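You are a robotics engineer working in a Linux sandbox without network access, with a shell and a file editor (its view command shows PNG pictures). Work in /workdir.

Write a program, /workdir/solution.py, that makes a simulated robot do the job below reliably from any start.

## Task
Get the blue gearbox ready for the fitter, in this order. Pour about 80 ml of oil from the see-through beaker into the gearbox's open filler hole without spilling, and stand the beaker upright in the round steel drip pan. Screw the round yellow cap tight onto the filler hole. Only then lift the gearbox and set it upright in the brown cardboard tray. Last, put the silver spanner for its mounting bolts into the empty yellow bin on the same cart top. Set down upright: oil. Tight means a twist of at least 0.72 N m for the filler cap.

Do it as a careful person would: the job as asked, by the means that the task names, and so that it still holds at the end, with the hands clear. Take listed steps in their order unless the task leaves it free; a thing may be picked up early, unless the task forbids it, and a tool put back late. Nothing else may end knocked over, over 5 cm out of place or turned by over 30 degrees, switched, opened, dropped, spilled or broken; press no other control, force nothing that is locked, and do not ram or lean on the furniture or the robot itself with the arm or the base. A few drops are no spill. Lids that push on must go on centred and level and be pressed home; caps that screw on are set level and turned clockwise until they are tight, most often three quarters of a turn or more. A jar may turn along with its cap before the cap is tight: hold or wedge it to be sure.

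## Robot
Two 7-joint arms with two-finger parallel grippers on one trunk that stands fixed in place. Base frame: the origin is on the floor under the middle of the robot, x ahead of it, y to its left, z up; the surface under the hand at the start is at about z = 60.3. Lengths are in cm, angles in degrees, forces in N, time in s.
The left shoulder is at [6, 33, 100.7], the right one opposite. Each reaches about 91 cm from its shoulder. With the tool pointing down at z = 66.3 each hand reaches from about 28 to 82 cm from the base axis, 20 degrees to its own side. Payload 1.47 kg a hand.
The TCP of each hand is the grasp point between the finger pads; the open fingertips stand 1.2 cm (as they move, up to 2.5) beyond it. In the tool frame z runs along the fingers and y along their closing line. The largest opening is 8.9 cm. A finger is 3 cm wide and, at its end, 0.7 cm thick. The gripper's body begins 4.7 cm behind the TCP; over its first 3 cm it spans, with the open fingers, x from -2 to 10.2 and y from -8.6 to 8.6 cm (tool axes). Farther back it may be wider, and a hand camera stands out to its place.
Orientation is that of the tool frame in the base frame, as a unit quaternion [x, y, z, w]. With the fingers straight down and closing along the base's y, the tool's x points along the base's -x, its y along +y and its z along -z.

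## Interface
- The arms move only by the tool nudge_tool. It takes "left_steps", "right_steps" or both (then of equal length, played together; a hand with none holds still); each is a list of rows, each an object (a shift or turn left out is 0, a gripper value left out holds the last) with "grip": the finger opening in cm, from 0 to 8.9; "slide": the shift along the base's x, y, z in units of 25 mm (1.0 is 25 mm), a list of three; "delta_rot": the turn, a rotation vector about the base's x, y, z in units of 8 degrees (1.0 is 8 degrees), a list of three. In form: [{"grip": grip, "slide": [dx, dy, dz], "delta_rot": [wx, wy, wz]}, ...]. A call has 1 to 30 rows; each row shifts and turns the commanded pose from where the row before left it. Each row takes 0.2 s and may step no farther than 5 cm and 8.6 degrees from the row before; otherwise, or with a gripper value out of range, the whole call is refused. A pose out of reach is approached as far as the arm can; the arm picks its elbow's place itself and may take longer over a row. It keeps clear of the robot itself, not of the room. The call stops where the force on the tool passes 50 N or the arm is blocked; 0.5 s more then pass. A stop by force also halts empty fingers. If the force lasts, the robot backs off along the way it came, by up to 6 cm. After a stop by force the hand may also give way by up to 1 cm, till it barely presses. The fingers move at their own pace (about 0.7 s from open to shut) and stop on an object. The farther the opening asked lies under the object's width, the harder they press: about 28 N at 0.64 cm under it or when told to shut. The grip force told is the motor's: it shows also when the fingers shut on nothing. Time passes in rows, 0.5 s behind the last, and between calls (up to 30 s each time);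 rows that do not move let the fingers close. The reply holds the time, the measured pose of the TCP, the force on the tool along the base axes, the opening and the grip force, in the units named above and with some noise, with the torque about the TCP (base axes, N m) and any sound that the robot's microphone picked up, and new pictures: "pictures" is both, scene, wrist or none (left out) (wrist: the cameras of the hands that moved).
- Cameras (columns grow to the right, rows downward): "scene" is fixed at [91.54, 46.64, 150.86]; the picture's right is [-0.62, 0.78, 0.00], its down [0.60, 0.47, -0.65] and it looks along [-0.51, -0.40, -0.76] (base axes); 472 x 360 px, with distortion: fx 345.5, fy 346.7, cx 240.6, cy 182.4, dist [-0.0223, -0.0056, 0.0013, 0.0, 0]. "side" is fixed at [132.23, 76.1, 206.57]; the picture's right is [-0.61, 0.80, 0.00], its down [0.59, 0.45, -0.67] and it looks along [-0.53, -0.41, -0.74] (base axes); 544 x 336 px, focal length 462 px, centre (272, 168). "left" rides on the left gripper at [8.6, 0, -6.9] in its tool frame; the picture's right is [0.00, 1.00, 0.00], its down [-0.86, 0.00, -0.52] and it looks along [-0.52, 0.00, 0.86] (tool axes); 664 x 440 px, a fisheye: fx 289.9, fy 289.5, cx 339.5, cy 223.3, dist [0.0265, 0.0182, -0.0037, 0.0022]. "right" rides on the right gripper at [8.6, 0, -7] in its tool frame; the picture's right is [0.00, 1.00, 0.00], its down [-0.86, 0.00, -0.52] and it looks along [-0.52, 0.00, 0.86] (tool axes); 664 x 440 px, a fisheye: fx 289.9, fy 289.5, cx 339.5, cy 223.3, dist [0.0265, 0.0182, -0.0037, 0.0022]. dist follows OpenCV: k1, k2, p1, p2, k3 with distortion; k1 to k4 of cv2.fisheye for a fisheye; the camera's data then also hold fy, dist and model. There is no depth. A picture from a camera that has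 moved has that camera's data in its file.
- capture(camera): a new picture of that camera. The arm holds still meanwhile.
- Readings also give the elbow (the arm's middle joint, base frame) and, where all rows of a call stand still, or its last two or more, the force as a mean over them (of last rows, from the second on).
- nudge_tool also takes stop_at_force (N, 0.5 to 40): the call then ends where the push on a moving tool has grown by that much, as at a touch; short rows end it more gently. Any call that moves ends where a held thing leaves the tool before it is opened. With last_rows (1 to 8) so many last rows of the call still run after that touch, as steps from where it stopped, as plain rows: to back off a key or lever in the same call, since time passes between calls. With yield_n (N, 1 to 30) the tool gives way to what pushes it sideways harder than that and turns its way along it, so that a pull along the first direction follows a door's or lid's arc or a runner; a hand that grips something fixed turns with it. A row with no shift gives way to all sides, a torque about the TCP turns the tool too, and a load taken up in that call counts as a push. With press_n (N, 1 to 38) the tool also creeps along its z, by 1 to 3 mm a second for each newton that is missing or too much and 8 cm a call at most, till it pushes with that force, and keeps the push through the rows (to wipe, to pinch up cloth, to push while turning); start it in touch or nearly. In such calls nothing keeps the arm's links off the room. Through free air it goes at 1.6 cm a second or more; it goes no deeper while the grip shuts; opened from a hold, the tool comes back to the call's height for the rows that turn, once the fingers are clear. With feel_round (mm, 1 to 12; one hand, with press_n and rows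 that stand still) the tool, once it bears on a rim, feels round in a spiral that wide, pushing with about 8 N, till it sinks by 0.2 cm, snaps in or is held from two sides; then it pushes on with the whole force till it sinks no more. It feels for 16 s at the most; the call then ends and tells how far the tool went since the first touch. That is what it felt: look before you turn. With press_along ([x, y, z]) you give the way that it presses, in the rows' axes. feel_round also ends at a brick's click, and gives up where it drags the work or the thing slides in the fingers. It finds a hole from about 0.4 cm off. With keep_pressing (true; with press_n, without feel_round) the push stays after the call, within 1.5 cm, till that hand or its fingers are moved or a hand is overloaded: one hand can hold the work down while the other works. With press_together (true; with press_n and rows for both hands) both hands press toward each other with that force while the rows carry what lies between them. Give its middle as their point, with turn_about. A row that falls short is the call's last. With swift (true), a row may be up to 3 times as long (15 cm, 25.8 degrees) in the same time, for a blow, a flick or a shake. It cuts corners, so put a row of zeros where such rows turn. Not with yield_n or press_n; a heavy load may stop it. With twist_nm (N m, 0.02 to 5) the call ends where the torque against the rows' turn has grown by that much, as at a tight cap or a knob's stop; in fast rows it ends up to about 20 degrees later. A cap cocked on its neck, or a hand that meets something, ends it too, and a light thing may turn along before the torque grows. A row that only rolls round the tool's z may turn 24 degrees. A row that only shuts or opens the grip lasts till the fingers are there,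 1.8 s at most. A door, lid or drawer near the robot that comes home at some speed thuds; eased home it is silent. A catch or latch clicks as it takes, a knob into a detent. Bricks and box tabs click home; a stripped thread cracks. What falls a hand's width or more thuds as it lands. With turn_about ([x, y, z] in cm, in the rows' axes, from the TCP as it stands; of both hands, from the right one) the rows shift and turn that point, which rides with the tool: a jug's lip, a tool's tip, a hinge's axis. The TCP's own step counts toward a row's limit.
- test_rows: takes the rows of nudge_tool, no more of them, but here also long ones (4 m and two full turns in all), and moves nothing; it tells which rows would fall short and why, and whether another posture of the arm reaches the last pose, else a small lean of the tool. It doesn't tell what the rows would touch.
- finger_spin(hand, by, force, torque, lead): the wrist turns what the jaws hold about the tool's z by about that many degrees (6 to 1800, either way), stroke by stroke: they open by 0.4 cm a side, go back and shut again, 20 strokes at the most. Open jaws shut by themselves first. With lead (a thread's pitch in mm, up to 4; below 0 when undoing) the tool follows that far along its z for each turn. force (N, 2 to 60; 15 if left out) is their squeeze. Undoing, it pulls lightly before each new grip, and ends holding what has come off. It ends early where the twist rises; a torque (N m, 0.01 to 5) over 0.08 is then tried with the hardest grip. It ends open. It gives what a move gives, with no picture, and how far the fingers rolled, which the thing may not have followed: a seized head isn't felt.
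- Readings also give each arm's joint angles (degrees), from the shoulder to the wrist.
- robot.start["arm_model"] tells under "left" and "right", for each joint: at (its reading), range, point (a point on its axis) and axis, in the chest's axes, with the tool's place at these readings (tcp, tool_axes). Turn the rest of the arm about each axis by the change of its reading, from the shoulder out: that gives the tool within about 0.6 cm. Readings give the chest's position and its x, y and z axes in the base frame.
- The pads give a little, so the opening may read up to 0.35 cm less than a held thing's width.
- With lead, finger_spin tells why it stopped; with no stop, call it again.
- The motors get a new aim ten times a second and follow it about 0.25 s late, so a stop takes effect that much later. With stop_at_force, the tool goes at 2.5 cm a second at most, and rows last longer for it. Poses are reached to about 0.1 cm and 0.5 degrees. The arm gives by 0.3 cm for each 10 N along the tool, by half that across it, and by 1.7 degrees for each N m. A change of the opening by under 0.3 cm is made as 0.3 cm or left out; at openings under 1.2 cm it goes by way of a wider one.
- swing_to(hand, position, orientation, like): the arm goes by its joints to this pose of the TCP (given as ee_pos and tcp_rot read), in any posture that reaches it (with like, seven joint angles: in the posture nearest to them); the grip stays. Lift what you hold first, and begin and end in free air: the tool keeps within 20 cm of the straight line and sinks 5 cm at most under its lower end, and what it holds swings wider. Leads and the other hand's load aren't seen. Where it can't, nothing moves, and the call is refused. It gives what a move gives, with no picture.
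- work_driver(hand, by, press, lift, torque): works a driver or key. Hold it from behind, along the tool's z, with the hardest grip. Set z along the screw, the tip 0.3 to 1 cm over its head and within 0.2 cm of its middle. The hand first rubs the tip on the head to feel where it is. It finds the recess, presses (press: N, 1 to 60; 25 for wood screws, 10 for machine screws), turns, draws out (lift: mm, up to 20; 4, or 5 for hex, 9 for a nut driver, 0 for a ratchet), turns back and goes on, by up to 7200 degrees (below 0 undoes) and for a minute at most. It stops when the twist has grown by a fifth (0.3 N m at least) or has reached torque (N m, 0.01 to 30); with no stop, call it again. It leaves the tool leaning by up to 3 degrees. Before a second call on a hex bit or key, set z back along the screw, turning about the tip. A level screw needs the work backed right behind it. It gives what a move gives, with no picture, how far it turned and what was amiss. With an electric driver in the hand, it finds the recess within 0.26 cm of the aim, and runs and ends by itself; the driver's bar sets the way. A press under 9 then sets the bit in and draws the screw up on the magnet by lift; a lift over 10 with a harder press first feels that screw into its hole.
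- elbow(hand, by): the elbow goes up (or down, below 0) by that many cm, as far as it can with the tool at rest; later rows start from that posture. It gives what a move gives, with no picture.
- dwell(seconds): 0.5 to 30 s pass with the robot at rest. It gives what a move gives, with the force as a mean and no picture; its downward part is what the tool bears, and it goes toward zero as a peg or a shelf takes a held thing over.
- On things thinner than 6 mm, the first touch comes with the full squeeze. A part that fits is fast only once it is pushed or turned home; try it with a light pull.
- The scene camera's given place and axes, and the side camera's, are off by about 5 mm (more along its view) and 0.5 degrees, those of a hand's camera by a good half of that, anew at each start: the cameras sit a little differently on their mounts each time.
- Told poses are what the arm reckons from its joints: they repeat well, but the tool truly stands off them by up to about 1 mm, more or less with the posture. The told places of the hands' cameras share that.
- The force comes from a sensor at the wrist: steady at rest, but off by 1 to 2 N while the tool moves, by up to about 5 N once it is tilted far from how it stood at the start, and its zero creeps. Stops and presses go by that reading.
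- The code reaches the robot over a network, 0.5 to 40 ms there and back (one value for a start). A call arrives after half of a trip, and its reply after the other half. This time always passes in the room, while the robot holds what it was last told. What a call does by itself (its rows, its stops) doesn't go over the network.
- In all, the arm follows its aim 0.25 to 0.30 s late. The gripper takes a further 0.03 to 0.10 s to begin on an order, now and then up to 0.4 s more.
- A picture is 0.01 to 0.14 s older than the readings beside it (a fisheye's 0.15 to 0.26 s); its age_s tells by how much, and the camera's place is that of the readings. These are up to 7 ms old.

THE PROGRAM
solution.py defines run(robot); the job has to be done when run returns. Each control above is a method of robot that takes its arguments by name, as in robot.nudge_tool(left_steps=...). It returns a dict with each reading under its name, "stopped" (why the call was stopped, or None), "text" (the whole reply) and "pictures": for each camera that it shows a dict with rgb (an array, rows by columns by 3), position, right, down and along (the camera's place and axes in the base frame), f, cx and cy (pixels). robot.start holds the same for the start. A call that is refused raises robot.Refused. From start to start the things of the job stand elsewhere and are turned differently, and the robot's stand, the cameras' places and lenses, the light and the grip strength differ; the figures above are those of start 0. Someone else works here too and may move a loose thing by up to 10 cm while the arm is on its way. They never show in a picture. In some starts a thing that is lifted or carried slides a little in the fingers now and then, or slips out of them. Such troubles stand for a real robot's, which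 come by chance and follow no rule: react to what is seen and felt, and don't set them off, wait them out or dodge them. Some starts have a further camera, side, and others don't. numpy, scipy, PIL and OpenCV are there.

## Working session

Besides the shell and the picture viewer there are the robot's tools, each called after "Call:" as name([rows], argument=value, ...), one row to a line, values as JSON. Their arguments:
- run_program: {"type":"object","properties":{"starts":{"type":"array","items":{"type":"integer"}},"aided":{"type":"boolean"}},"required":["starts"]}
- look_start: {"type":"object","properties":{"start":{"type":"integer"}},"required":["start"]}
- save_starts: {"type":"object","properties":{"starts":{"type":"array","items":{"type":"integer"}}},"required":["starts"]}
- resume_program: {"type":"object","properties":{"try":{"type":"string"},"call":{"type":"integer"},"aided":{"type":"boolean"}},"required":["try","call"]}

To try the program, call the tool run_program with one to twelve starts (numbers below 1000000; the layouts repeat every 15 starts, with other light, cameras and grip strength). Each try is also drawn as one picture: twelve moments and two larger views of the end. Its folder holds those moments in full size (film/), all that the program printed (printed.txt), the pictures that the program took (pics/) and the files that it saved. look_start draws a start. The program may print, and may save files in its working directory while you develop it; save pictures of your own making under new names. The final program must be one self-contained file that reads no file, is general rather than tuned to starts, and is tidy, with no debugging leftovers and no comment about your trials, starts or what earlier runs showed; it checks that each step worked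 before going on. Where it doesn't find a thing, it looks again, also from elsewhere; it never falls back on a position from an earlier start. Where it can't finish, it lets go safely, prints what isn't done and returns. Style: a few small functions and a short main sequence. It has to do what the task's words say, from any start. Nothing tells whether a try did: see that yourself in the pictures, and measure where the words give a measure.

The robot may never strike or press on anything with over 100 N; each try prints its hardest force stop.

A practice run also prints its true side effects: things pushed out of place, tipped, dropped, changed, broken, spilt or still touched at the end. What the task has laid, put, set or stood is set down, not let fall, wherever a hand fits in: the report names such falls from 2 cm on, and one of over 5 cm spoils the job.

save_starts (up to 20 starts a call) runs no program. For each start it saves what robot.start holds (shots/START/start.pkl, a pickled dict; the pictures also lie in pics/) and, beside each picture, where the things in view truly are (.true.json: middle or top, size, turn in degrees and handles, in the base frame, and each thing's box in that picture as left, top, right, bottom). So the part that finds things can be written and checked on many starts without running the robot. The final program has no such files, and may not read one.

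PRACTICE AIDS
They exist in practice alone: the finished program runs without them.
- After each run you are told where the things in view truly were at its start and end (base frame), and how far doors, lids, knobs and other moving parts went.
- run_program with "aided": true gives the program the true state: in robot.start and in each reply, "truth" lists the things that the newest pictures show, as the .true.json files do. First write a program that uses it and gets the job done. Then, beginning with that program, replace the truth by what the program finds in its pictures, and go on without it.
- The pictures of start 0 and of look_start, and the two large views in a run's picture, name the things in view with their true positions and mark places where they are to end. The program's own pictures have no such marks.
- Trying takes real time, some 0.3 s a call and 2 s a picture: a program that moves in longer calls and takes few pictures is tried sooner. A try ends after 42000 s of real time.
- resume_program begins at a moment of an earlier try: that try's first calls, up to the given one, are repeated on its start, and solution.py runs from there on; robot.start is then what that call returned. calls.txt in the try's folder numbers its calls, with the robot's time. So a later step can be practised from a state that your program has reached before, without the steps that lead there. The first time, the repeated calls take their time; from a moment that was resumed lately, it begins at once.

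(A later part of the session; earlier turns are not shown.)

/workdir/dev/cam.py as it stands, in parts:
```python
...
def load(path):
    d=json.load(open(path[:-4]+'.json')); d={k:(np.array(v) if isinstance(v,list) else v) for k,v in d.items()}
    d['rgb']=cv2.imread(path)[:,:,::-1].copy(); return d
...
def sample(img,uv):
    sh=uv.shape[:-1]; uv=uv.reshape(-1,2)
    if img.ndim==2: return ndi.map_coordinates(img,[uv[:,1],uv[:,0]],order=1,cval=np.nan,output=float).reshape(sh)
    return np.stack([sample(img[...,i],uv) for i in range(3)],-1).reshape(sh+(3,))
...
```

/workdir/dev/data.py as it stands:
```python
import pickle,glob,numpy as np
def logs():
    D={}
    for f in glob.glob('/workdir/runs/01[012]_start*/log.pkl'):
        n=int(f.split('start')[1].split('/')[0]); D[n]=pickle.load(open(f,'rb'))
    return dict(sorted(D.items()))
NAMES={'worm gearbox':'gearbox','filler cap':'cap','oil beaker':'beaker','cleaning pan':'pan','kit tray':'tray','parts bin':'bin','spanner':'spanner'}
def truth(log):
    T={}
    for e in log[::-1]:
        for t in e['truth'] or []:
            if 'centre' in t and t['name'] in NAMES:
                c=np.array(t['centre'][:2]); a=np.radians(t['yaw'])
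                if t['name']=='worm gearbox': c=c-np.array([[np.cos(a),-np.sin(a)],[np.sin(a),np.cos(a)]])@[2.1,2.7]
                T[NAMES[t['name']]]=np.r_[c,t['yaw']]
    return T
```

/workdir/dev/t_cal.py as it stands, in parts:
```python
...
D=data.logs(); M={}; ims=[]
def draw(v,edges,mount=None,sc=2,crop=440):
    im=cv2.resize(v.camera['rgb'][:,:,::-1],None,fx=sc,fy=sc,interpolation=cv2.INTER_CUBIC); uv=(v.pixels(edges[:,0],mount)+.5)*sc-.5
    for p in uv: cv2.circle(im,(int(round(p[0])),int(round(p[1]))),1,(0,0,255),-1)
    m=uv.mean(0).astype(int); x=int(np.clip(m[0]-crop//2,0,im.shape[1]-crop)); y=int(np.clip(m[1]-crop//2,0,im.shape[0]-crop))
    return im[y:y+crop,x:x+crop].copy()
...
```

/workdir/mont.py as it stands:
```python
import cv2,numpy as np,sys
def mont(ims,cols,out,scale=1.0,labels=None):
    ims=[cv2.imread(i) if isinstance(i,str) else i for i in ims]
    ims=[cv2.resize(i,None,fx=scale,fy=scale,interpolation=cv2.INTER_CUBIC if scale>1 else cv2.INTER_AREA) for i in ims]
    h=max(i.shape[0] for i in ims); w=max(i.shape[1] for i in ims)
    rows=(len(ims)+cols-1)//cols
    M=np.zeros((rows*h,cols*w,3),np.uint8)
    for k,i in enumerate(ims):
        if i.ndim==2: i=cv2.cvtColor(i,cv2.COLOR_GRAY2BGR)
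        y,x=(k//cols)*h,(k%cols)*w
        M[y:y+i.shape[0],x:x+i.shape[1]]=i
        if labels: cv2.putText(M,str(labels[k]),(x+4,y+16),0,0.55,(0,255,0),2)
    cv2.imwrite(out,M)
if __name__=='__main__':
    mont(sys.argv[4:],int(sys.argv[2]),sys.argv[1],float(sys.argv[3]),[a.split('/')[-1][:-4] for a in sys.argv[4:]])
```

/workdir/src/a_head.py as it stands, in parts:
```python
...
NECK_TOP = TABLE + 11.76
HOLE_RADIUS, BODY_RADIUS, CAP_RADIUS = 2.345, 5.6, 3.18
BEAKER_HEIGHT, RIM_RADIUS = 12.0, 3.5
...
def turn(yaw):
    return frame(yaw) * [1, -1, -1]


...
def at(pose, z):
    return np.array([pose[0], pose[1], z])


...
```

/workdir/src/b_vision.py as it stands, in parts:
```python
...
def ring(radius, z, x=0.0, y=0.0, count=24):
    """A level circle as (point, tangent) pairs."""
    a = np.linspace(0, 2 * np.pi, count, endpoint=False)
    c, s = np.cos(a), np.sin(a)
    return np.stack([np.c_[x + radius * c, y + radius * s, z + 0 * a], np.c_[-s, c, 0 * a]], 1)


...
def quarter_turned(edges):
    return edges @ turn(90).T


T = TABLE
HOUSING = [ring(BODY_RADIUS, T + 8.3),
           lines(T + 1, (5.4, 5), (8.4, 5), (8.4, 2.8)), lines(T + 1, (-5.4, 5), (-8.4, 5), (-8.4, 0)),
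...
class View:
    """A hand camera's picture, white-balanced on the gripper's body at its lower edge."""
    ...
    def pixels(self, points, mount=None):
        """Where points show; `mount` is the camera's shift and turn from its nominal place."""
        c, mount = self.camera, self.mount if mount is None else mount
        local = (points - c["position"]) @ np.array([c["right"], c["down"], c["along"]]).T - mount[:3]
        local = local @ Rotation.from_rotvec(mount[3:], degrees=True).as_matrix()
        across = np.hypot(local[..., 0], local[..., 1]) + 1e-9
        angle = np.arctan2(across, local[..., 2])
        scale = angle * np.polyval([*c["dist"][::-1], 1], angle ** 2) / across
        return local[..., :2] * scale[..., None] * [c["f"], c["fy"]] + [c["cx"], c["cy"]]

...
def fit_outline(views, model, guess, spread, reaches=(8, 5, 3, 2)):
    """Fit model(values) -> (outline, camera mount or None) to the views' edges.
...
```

View /workdir/v/a.png

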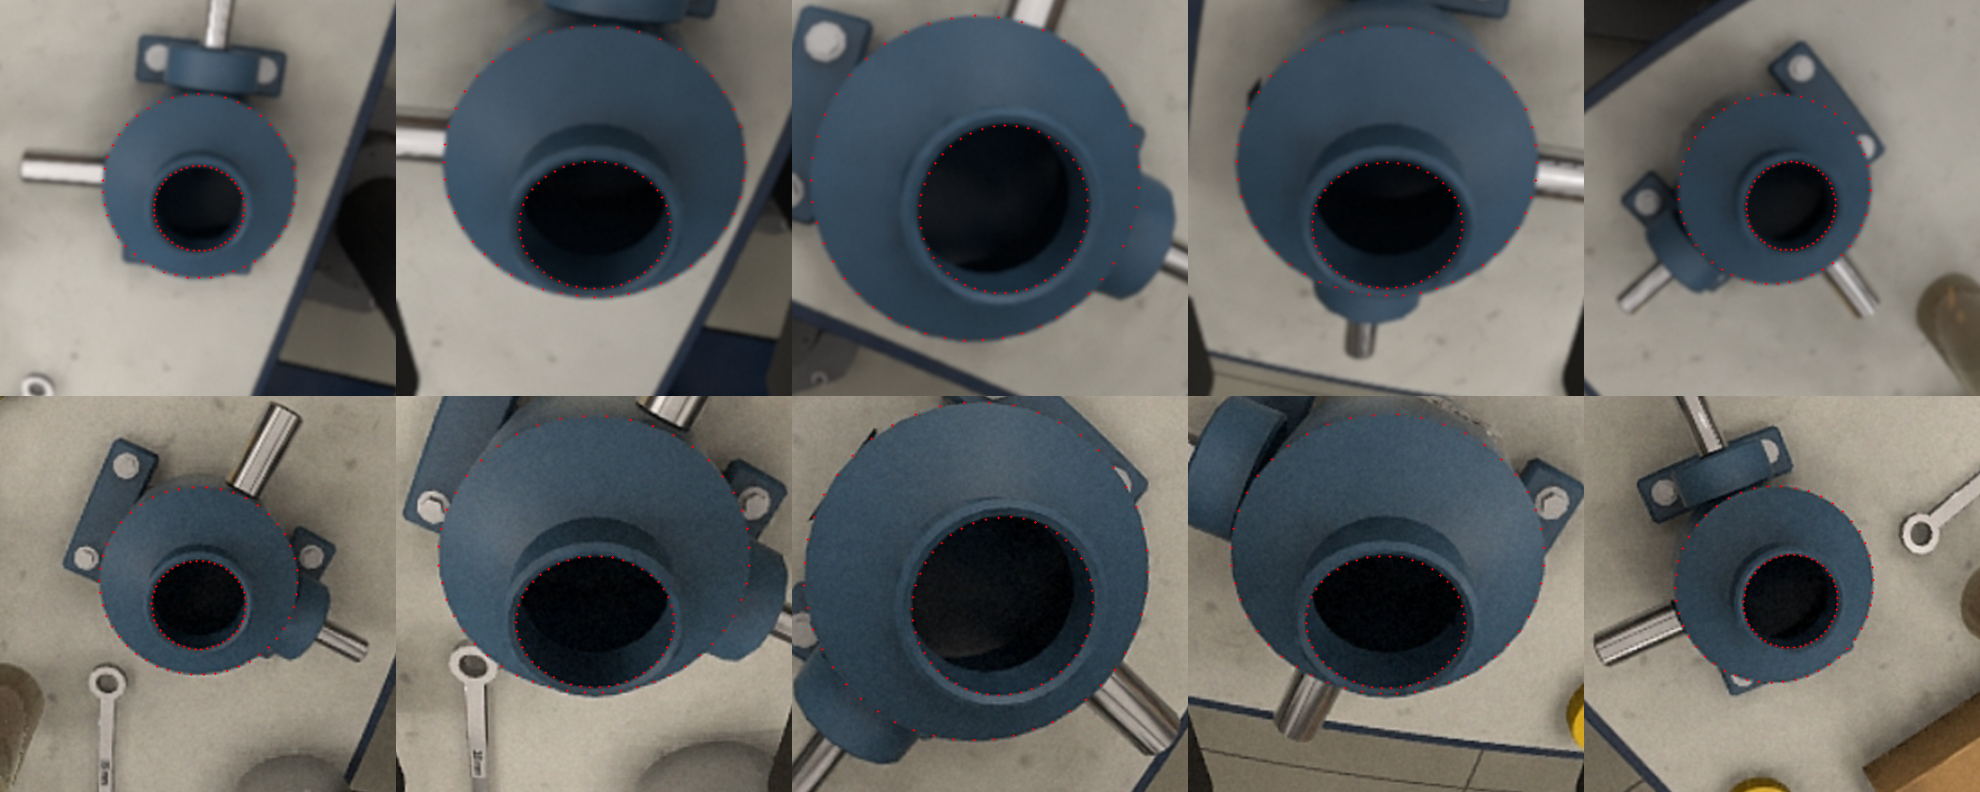

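```bash
cd /workdir; sed -i 's|\[c\["f"\], c\["fy"\]\] + \[c\["cx"\], c\["cy"\]\]|[c["f"], c["fy"]] + [c["cx"] - 0.5, c["cy"] - 0.5]|; s/BODY_RADIUS, T + 8.3/BODY_RADIUS, T + 8.38/' src/b_vision.py; sed -i 's/2.345, 5.6, 3.18/2.33, 5.57, 3.18/' src/a_head.py
OMP_NUM_THREADS=1 python3 dev/t_cal.py > /tmp/o1; cat > dev/t_dim.py <<'E'
from t_cal import *
M=pickle.load(open('/workdir/dev/mounts.pkl','rb')); print('mean mount',np.mean(list(M.values()),0),np.std(list(M.values()),0))
def L(z,*c,n=12):
    P=[]
    for a,b in zip(c,c[1:]):
        a,b=np.append(a,z),np.append(b,z); P+=[(a+(b-a)*(i+.5)/n,(b-a)/np.linalg.norm(b-a)) for i in range(n)]
    return np.concatenate([P,np.array(P)*[1,-1,1]])
P={'cap':(lambda r,z:[ring(r,z,count=48)],[3.18,61.85],(1,3)),
 'beaker':(lambda r,z,r2:[ring(r,z,count=48),ring(r2,60.4)],[3.5,72.3,3.2],(0,1,2,3)),
 'pan':(lambda r,z,r2,z2:[ring(r,z,count=48),ring(r2,z2,count=36)],[6.1,66.3,5.5,60.7],(0,1)),
 'tray':(lambda a,b,z:[L(z,(-a,0),(-a,b),(a,b),(a,0))],[12.8,9.8,65.3],(2,3)),
 'bin':(lambda a,b,z,c,z2:[quarter_turned(L(z,(-8,b),(a,b),(a,0))),quarter_turned(L(z2,(-c,9),(-c,0)))],[13.4,9.8,73.3,13.4,67.8],(2,3)),
 'spanner':(lambda x,r,r2,w,e,h,g,k:[ring(r,61.1,x=-x),ring(r2,61.1,x=-x),L(60.9,(-7,w),(6,w)),L(60.9,(8.3,h),(9.8,h),n=4),L(60.9,(e,.9),(e,1.3),n=2),L(60.9,(10,g),(k,g),(k,0),n=3)],[8.85,1.55,.8,.65,10.4,1.55,.8,8.6],(0,2))}
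ims=[]
for name,(f,g,vs) in P.items():
    X=[]
    for n,log in D.items():
        tr=data.truth(log)[name]; V=[View(log[i]['pic'],M[n,log[i]['hand']]) for i in vs]
        def model(v): return np.concatenate(f(*v[3:]))@turn(v[2]).T+[at(v,0),np.zeros(3)],None
        x,sh=fit_outline(V,model,[*tr,*g],[1,1,5]+[.5]*len(g),(5,3,2))
        X.append(np.r_[(x[:2]-tr[:2]),x[2]-tr[2],x[3:],sh.max()])
        if n in (2,7): ims.append(draw(V[0],*model(x),sc=3 if name not in('bin','tray') else 1.5))
    print(name,'med',np.median(X,0),'\n   sd',np.std(X,0))
mont(ims,4,'/workdir/v/a.png',1)
E
cd dev; OMP_NUM_THREADS=1 python3 t_dim.py
```

```text
mean mount [ 0.04 -0.06  0.04 -0.03  0.05 -0.02] [0.18 0.2  0.34 0.22 0.2  0.2 ]
cap med [-0.01 -0.06 -0.    3.22 60.99  1.  ] 
   sd [0.11 0.07 0.   0.03 0.19 0.  ]
beaker med [-0.01 -0.01  0.    3.43 72.23  3.16  0.78] 
   sd [0.09 0.07 0.02 0.06 0.16 0.08 0.06]
pan med [-0.19 -0.08 -0.    6.17 66.21  5.55 60.22  0.86] 
   sd [0.16 0.11 0.01 0.04 0.21 0.06 0.18 0.05]
tray med [-0.03 -0.06  0.05 12.64  9.81 64.91  0.99] 
   sd [0.1  0.07 0.24 0.16 0.13 0.23 0.05]
bin med [-0.03  0.03  0.06 13.28  9.51 73.2  13.35 67.73  1.  ] 
   sd [0.14 0.19 0.35 0.26 0.13 0.25 0.3  0.4  0.09]
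spanner med [ 0.04  0.03  0.02  8.93  1.44  0.81  0.56 10.35  1.49  0.74  8.78  0.95] 
   sd [0.1  0.12 0.3  0.03 0.16 0.03 0.02 0.03 0.03 0.03 0.03 0.03]
```

View /workdir/v/a.png

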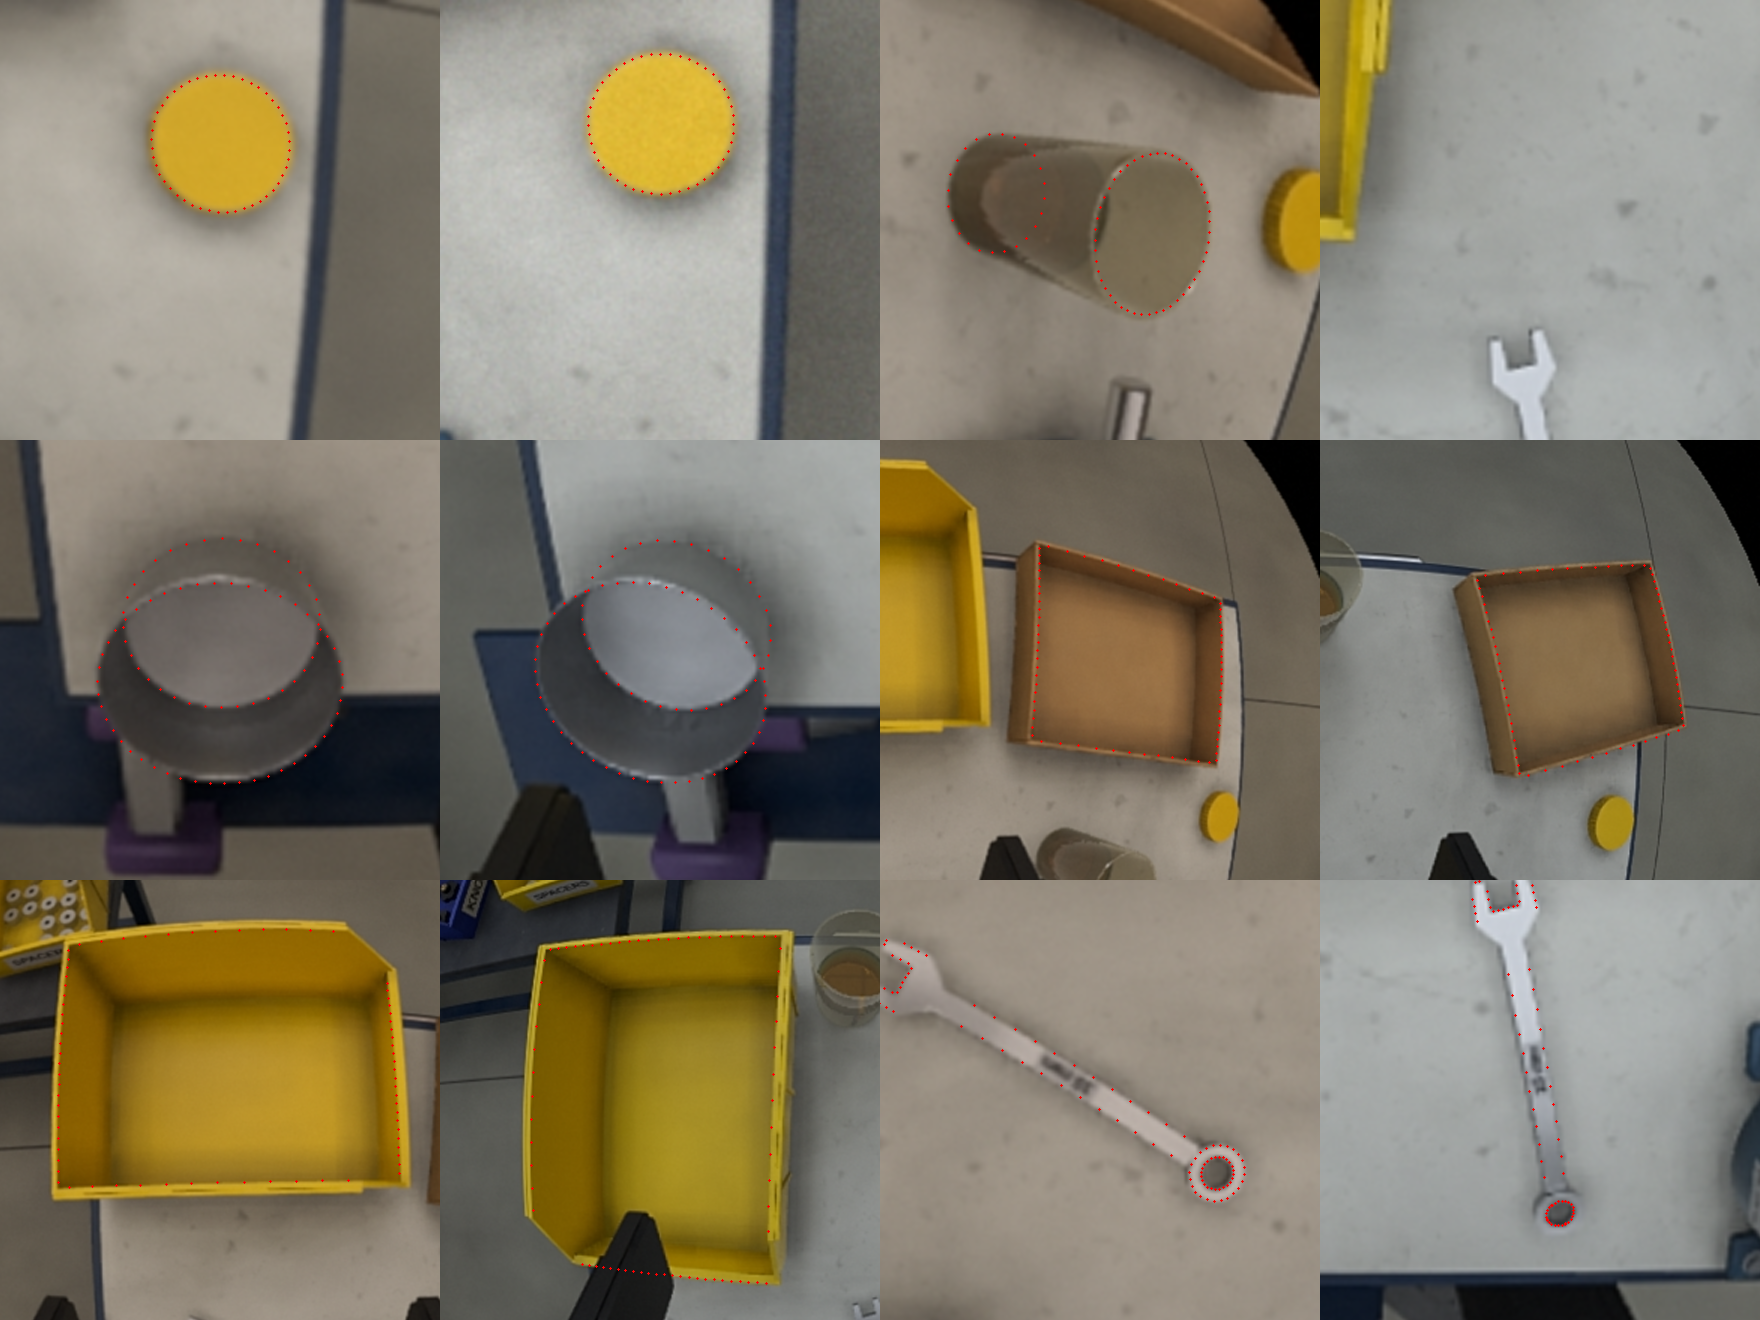

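```bash
cd /workdir; ls runs/005_start0/pics/*left.png | tr '\n' ' '; python3 - <<'E'
import glob,cv2,sys
from mont import mont
F=sorted(glob.glob('runs/005_start0/pics/*left.png'))
idx=[1,2,3,4,len(F)//2,len(F)//2+3,len(F)-5,len(F)-4,len(F)-3]
mont([cv2.imread(F[i]) for i in idx],3,'v/a.png',.95,[F[i][-12:] for i in idx])
E
```

```text
runs/005_start0/pics/000_left.png runs/005_start0/pics/035_left.png runs/005_start0/pics/037_left.png runs/005_start0/pics/040_left.png runs/005_start0/pics/043_left.png runs/005_start0/pics/046_left.png runs/005_start0/pics/048_left.png runs/005_start0/pics/052_left.png runs/005_start0/pics/055_left.png runs/005_start0/pics/058_left.png runs/005_start0/pics/062_left.png runs/005_start0/pics/065_left.png runs/005_start0/pics/068_left.png runs/005_start0/pics/071_left.png runs/005_start0/pics/074_left.png runs/005_start0/pics/078_left.png runs/005_start0/pics/081_left.png runs/005_start0/pics/085_left.png runs/005_start0/pics/088_left.png runs/005_start0/pics/092_left.png runs/005_start0/pics/095_left.png runs/005_start0/pics/099_left.png runs/005_start0/pics/101_left.png runs/005_start0/pics/106_left.png runs/005_start0/pics/108_left.png 
```

View /workdir/v/a.png

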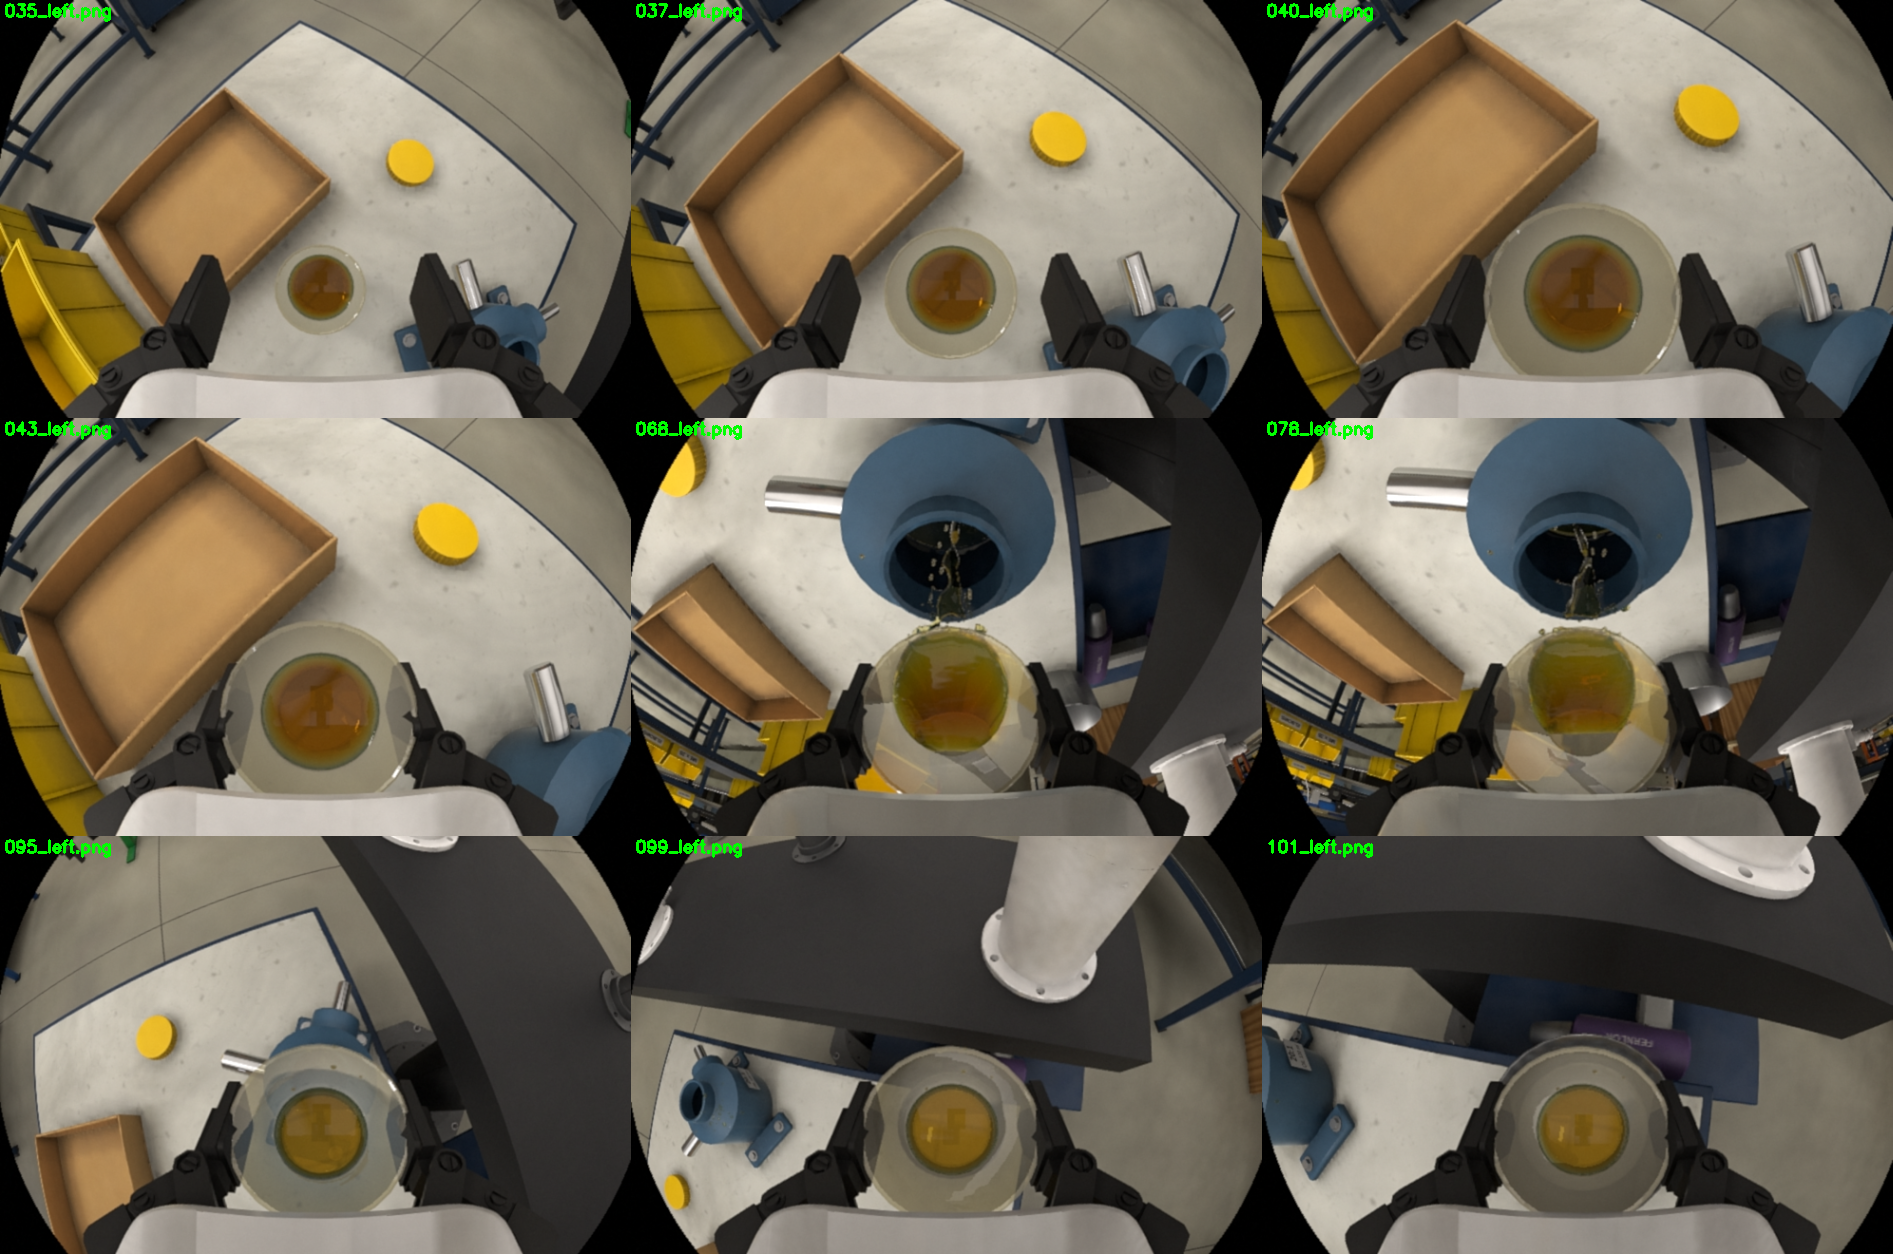

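```bash
cd /workdir; cat > dev/t_rim.py <<'E'
from t_cal import *
import cam
M=pickle.load(open('/workdir/dev/mounts.pkl','rb'))
ims=[]
for k in (37,40,43,68,95,101):
    c=cam.load(f'/workdir/runs/005_start0/pics/{k:03d}_left.png'); 
    ims.append(cv2.resize(c['rgb'][205:400,225:450,::-1],None,fx=2.8,fy=2.8,interpolation=cv2.INTER_CUBIC))
    if k in (37,40):
        v=View(c,M[0,'left'])
        x,sh=fit_outline([v],lambda p:(ring(p[2],72.3,p[0],p[1],48),None),[49.2,-.6,3.55],[1,1,1],(5,3,2)); print(x,sh)
        rs=np.arange(1.6,3.9,.04); pr=np.array([np.nanmedian(v.sample(v.pixels(ring(r,72.3,x[0],x[1],96)[:,0])),0) for r in rs])
        for r,p in zip(rs,pr):
            if r>3.25 or (k==40 and 1.8<r<2.35): print(round(r,2),p)
mont(ims,3,'/workdir/v/a.png',1)
E
cd dev; python3 t_rim.py
```

```text
[49.244 -0.674  3.564] [0.917]
3.28 [-0.384  0.149  0.022]
3.32 [-0.376  0.154  0.024]
3.36 [-0.37   0.161  0.025]
3.4 [-0.364  0.167  0.026]
3.44 [-0.356  0.165  0.025]
3.48 [-0.35   0.153  0.023]
3.52 [-0.328  0.13   0.019]
3.56 [-0.295  0.103  0.012]
3.6 [-0.258  0.076  0.006]
3.64 [-0.238  0.058  0.003]
3.68 [-0.233  0.048  0.001]
3.72 [-0.233  0.043  0.   ]
3.76 [-0.233  0.042 -0.001]
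3.8 [-0.232  0.041 -0.001]
3.84 [-0.23   0.041 -0.002]
3.88 [-0.227  0.041 -0.001]
[49.223 -0.661  3.562] [0.748]
1.8 [-0.966  0.633  0.13 ]
1.84 [-0.942  0.596  0.1  ]
1.88 [-0.891  0.508  0.069]
1.92 [-0.856  0.401  0.04 ]
1.96 [-0.837  0.319  0.032]
2.0 [-0.829  0.263  0.031]
2.04 [-0.809  0.205  0.031]
2.08 [-0.627  0.174  0.03 ]
2.12 [-0.487  0.172  0.03 ]
2.16 [-0.472  0.171  0.029]
2.2 [-0.471  0.17   0.027]
2.24 [-0.468  0.168  0.022]
2.28 [-0.465  0.164  0.023]
2.32 [-0.461  0.159  0.023]
3.28 [-0.434  0.158  0.03 ]
3.32 [-0.409  0.154  0.029]
3.36 [-0.35   0.149  0.028]
3.4 [-0.311  0.148  0.027]
3.44 [-0.334  0.149  0.028]
3.48 [-0.368  0.147  0.028]
3.52 [-0.351  0.135  0.024]
3.56 [-0.315  0.101  0.014]
3.6 [-0.266  0.068  0.007]
3.64 [-0.259  0.05   0.004]
3.68 [-0.256  0.046  0.003]
3.72 [-0.257  0.047  0.003]
3.76 [-0.255  0.048  0.003]
3.8 [-0.274  0.049  0.004]
3.84 [-0.28   0.049  0.004]
3.88 [-0.286  0.052  0.004]
```

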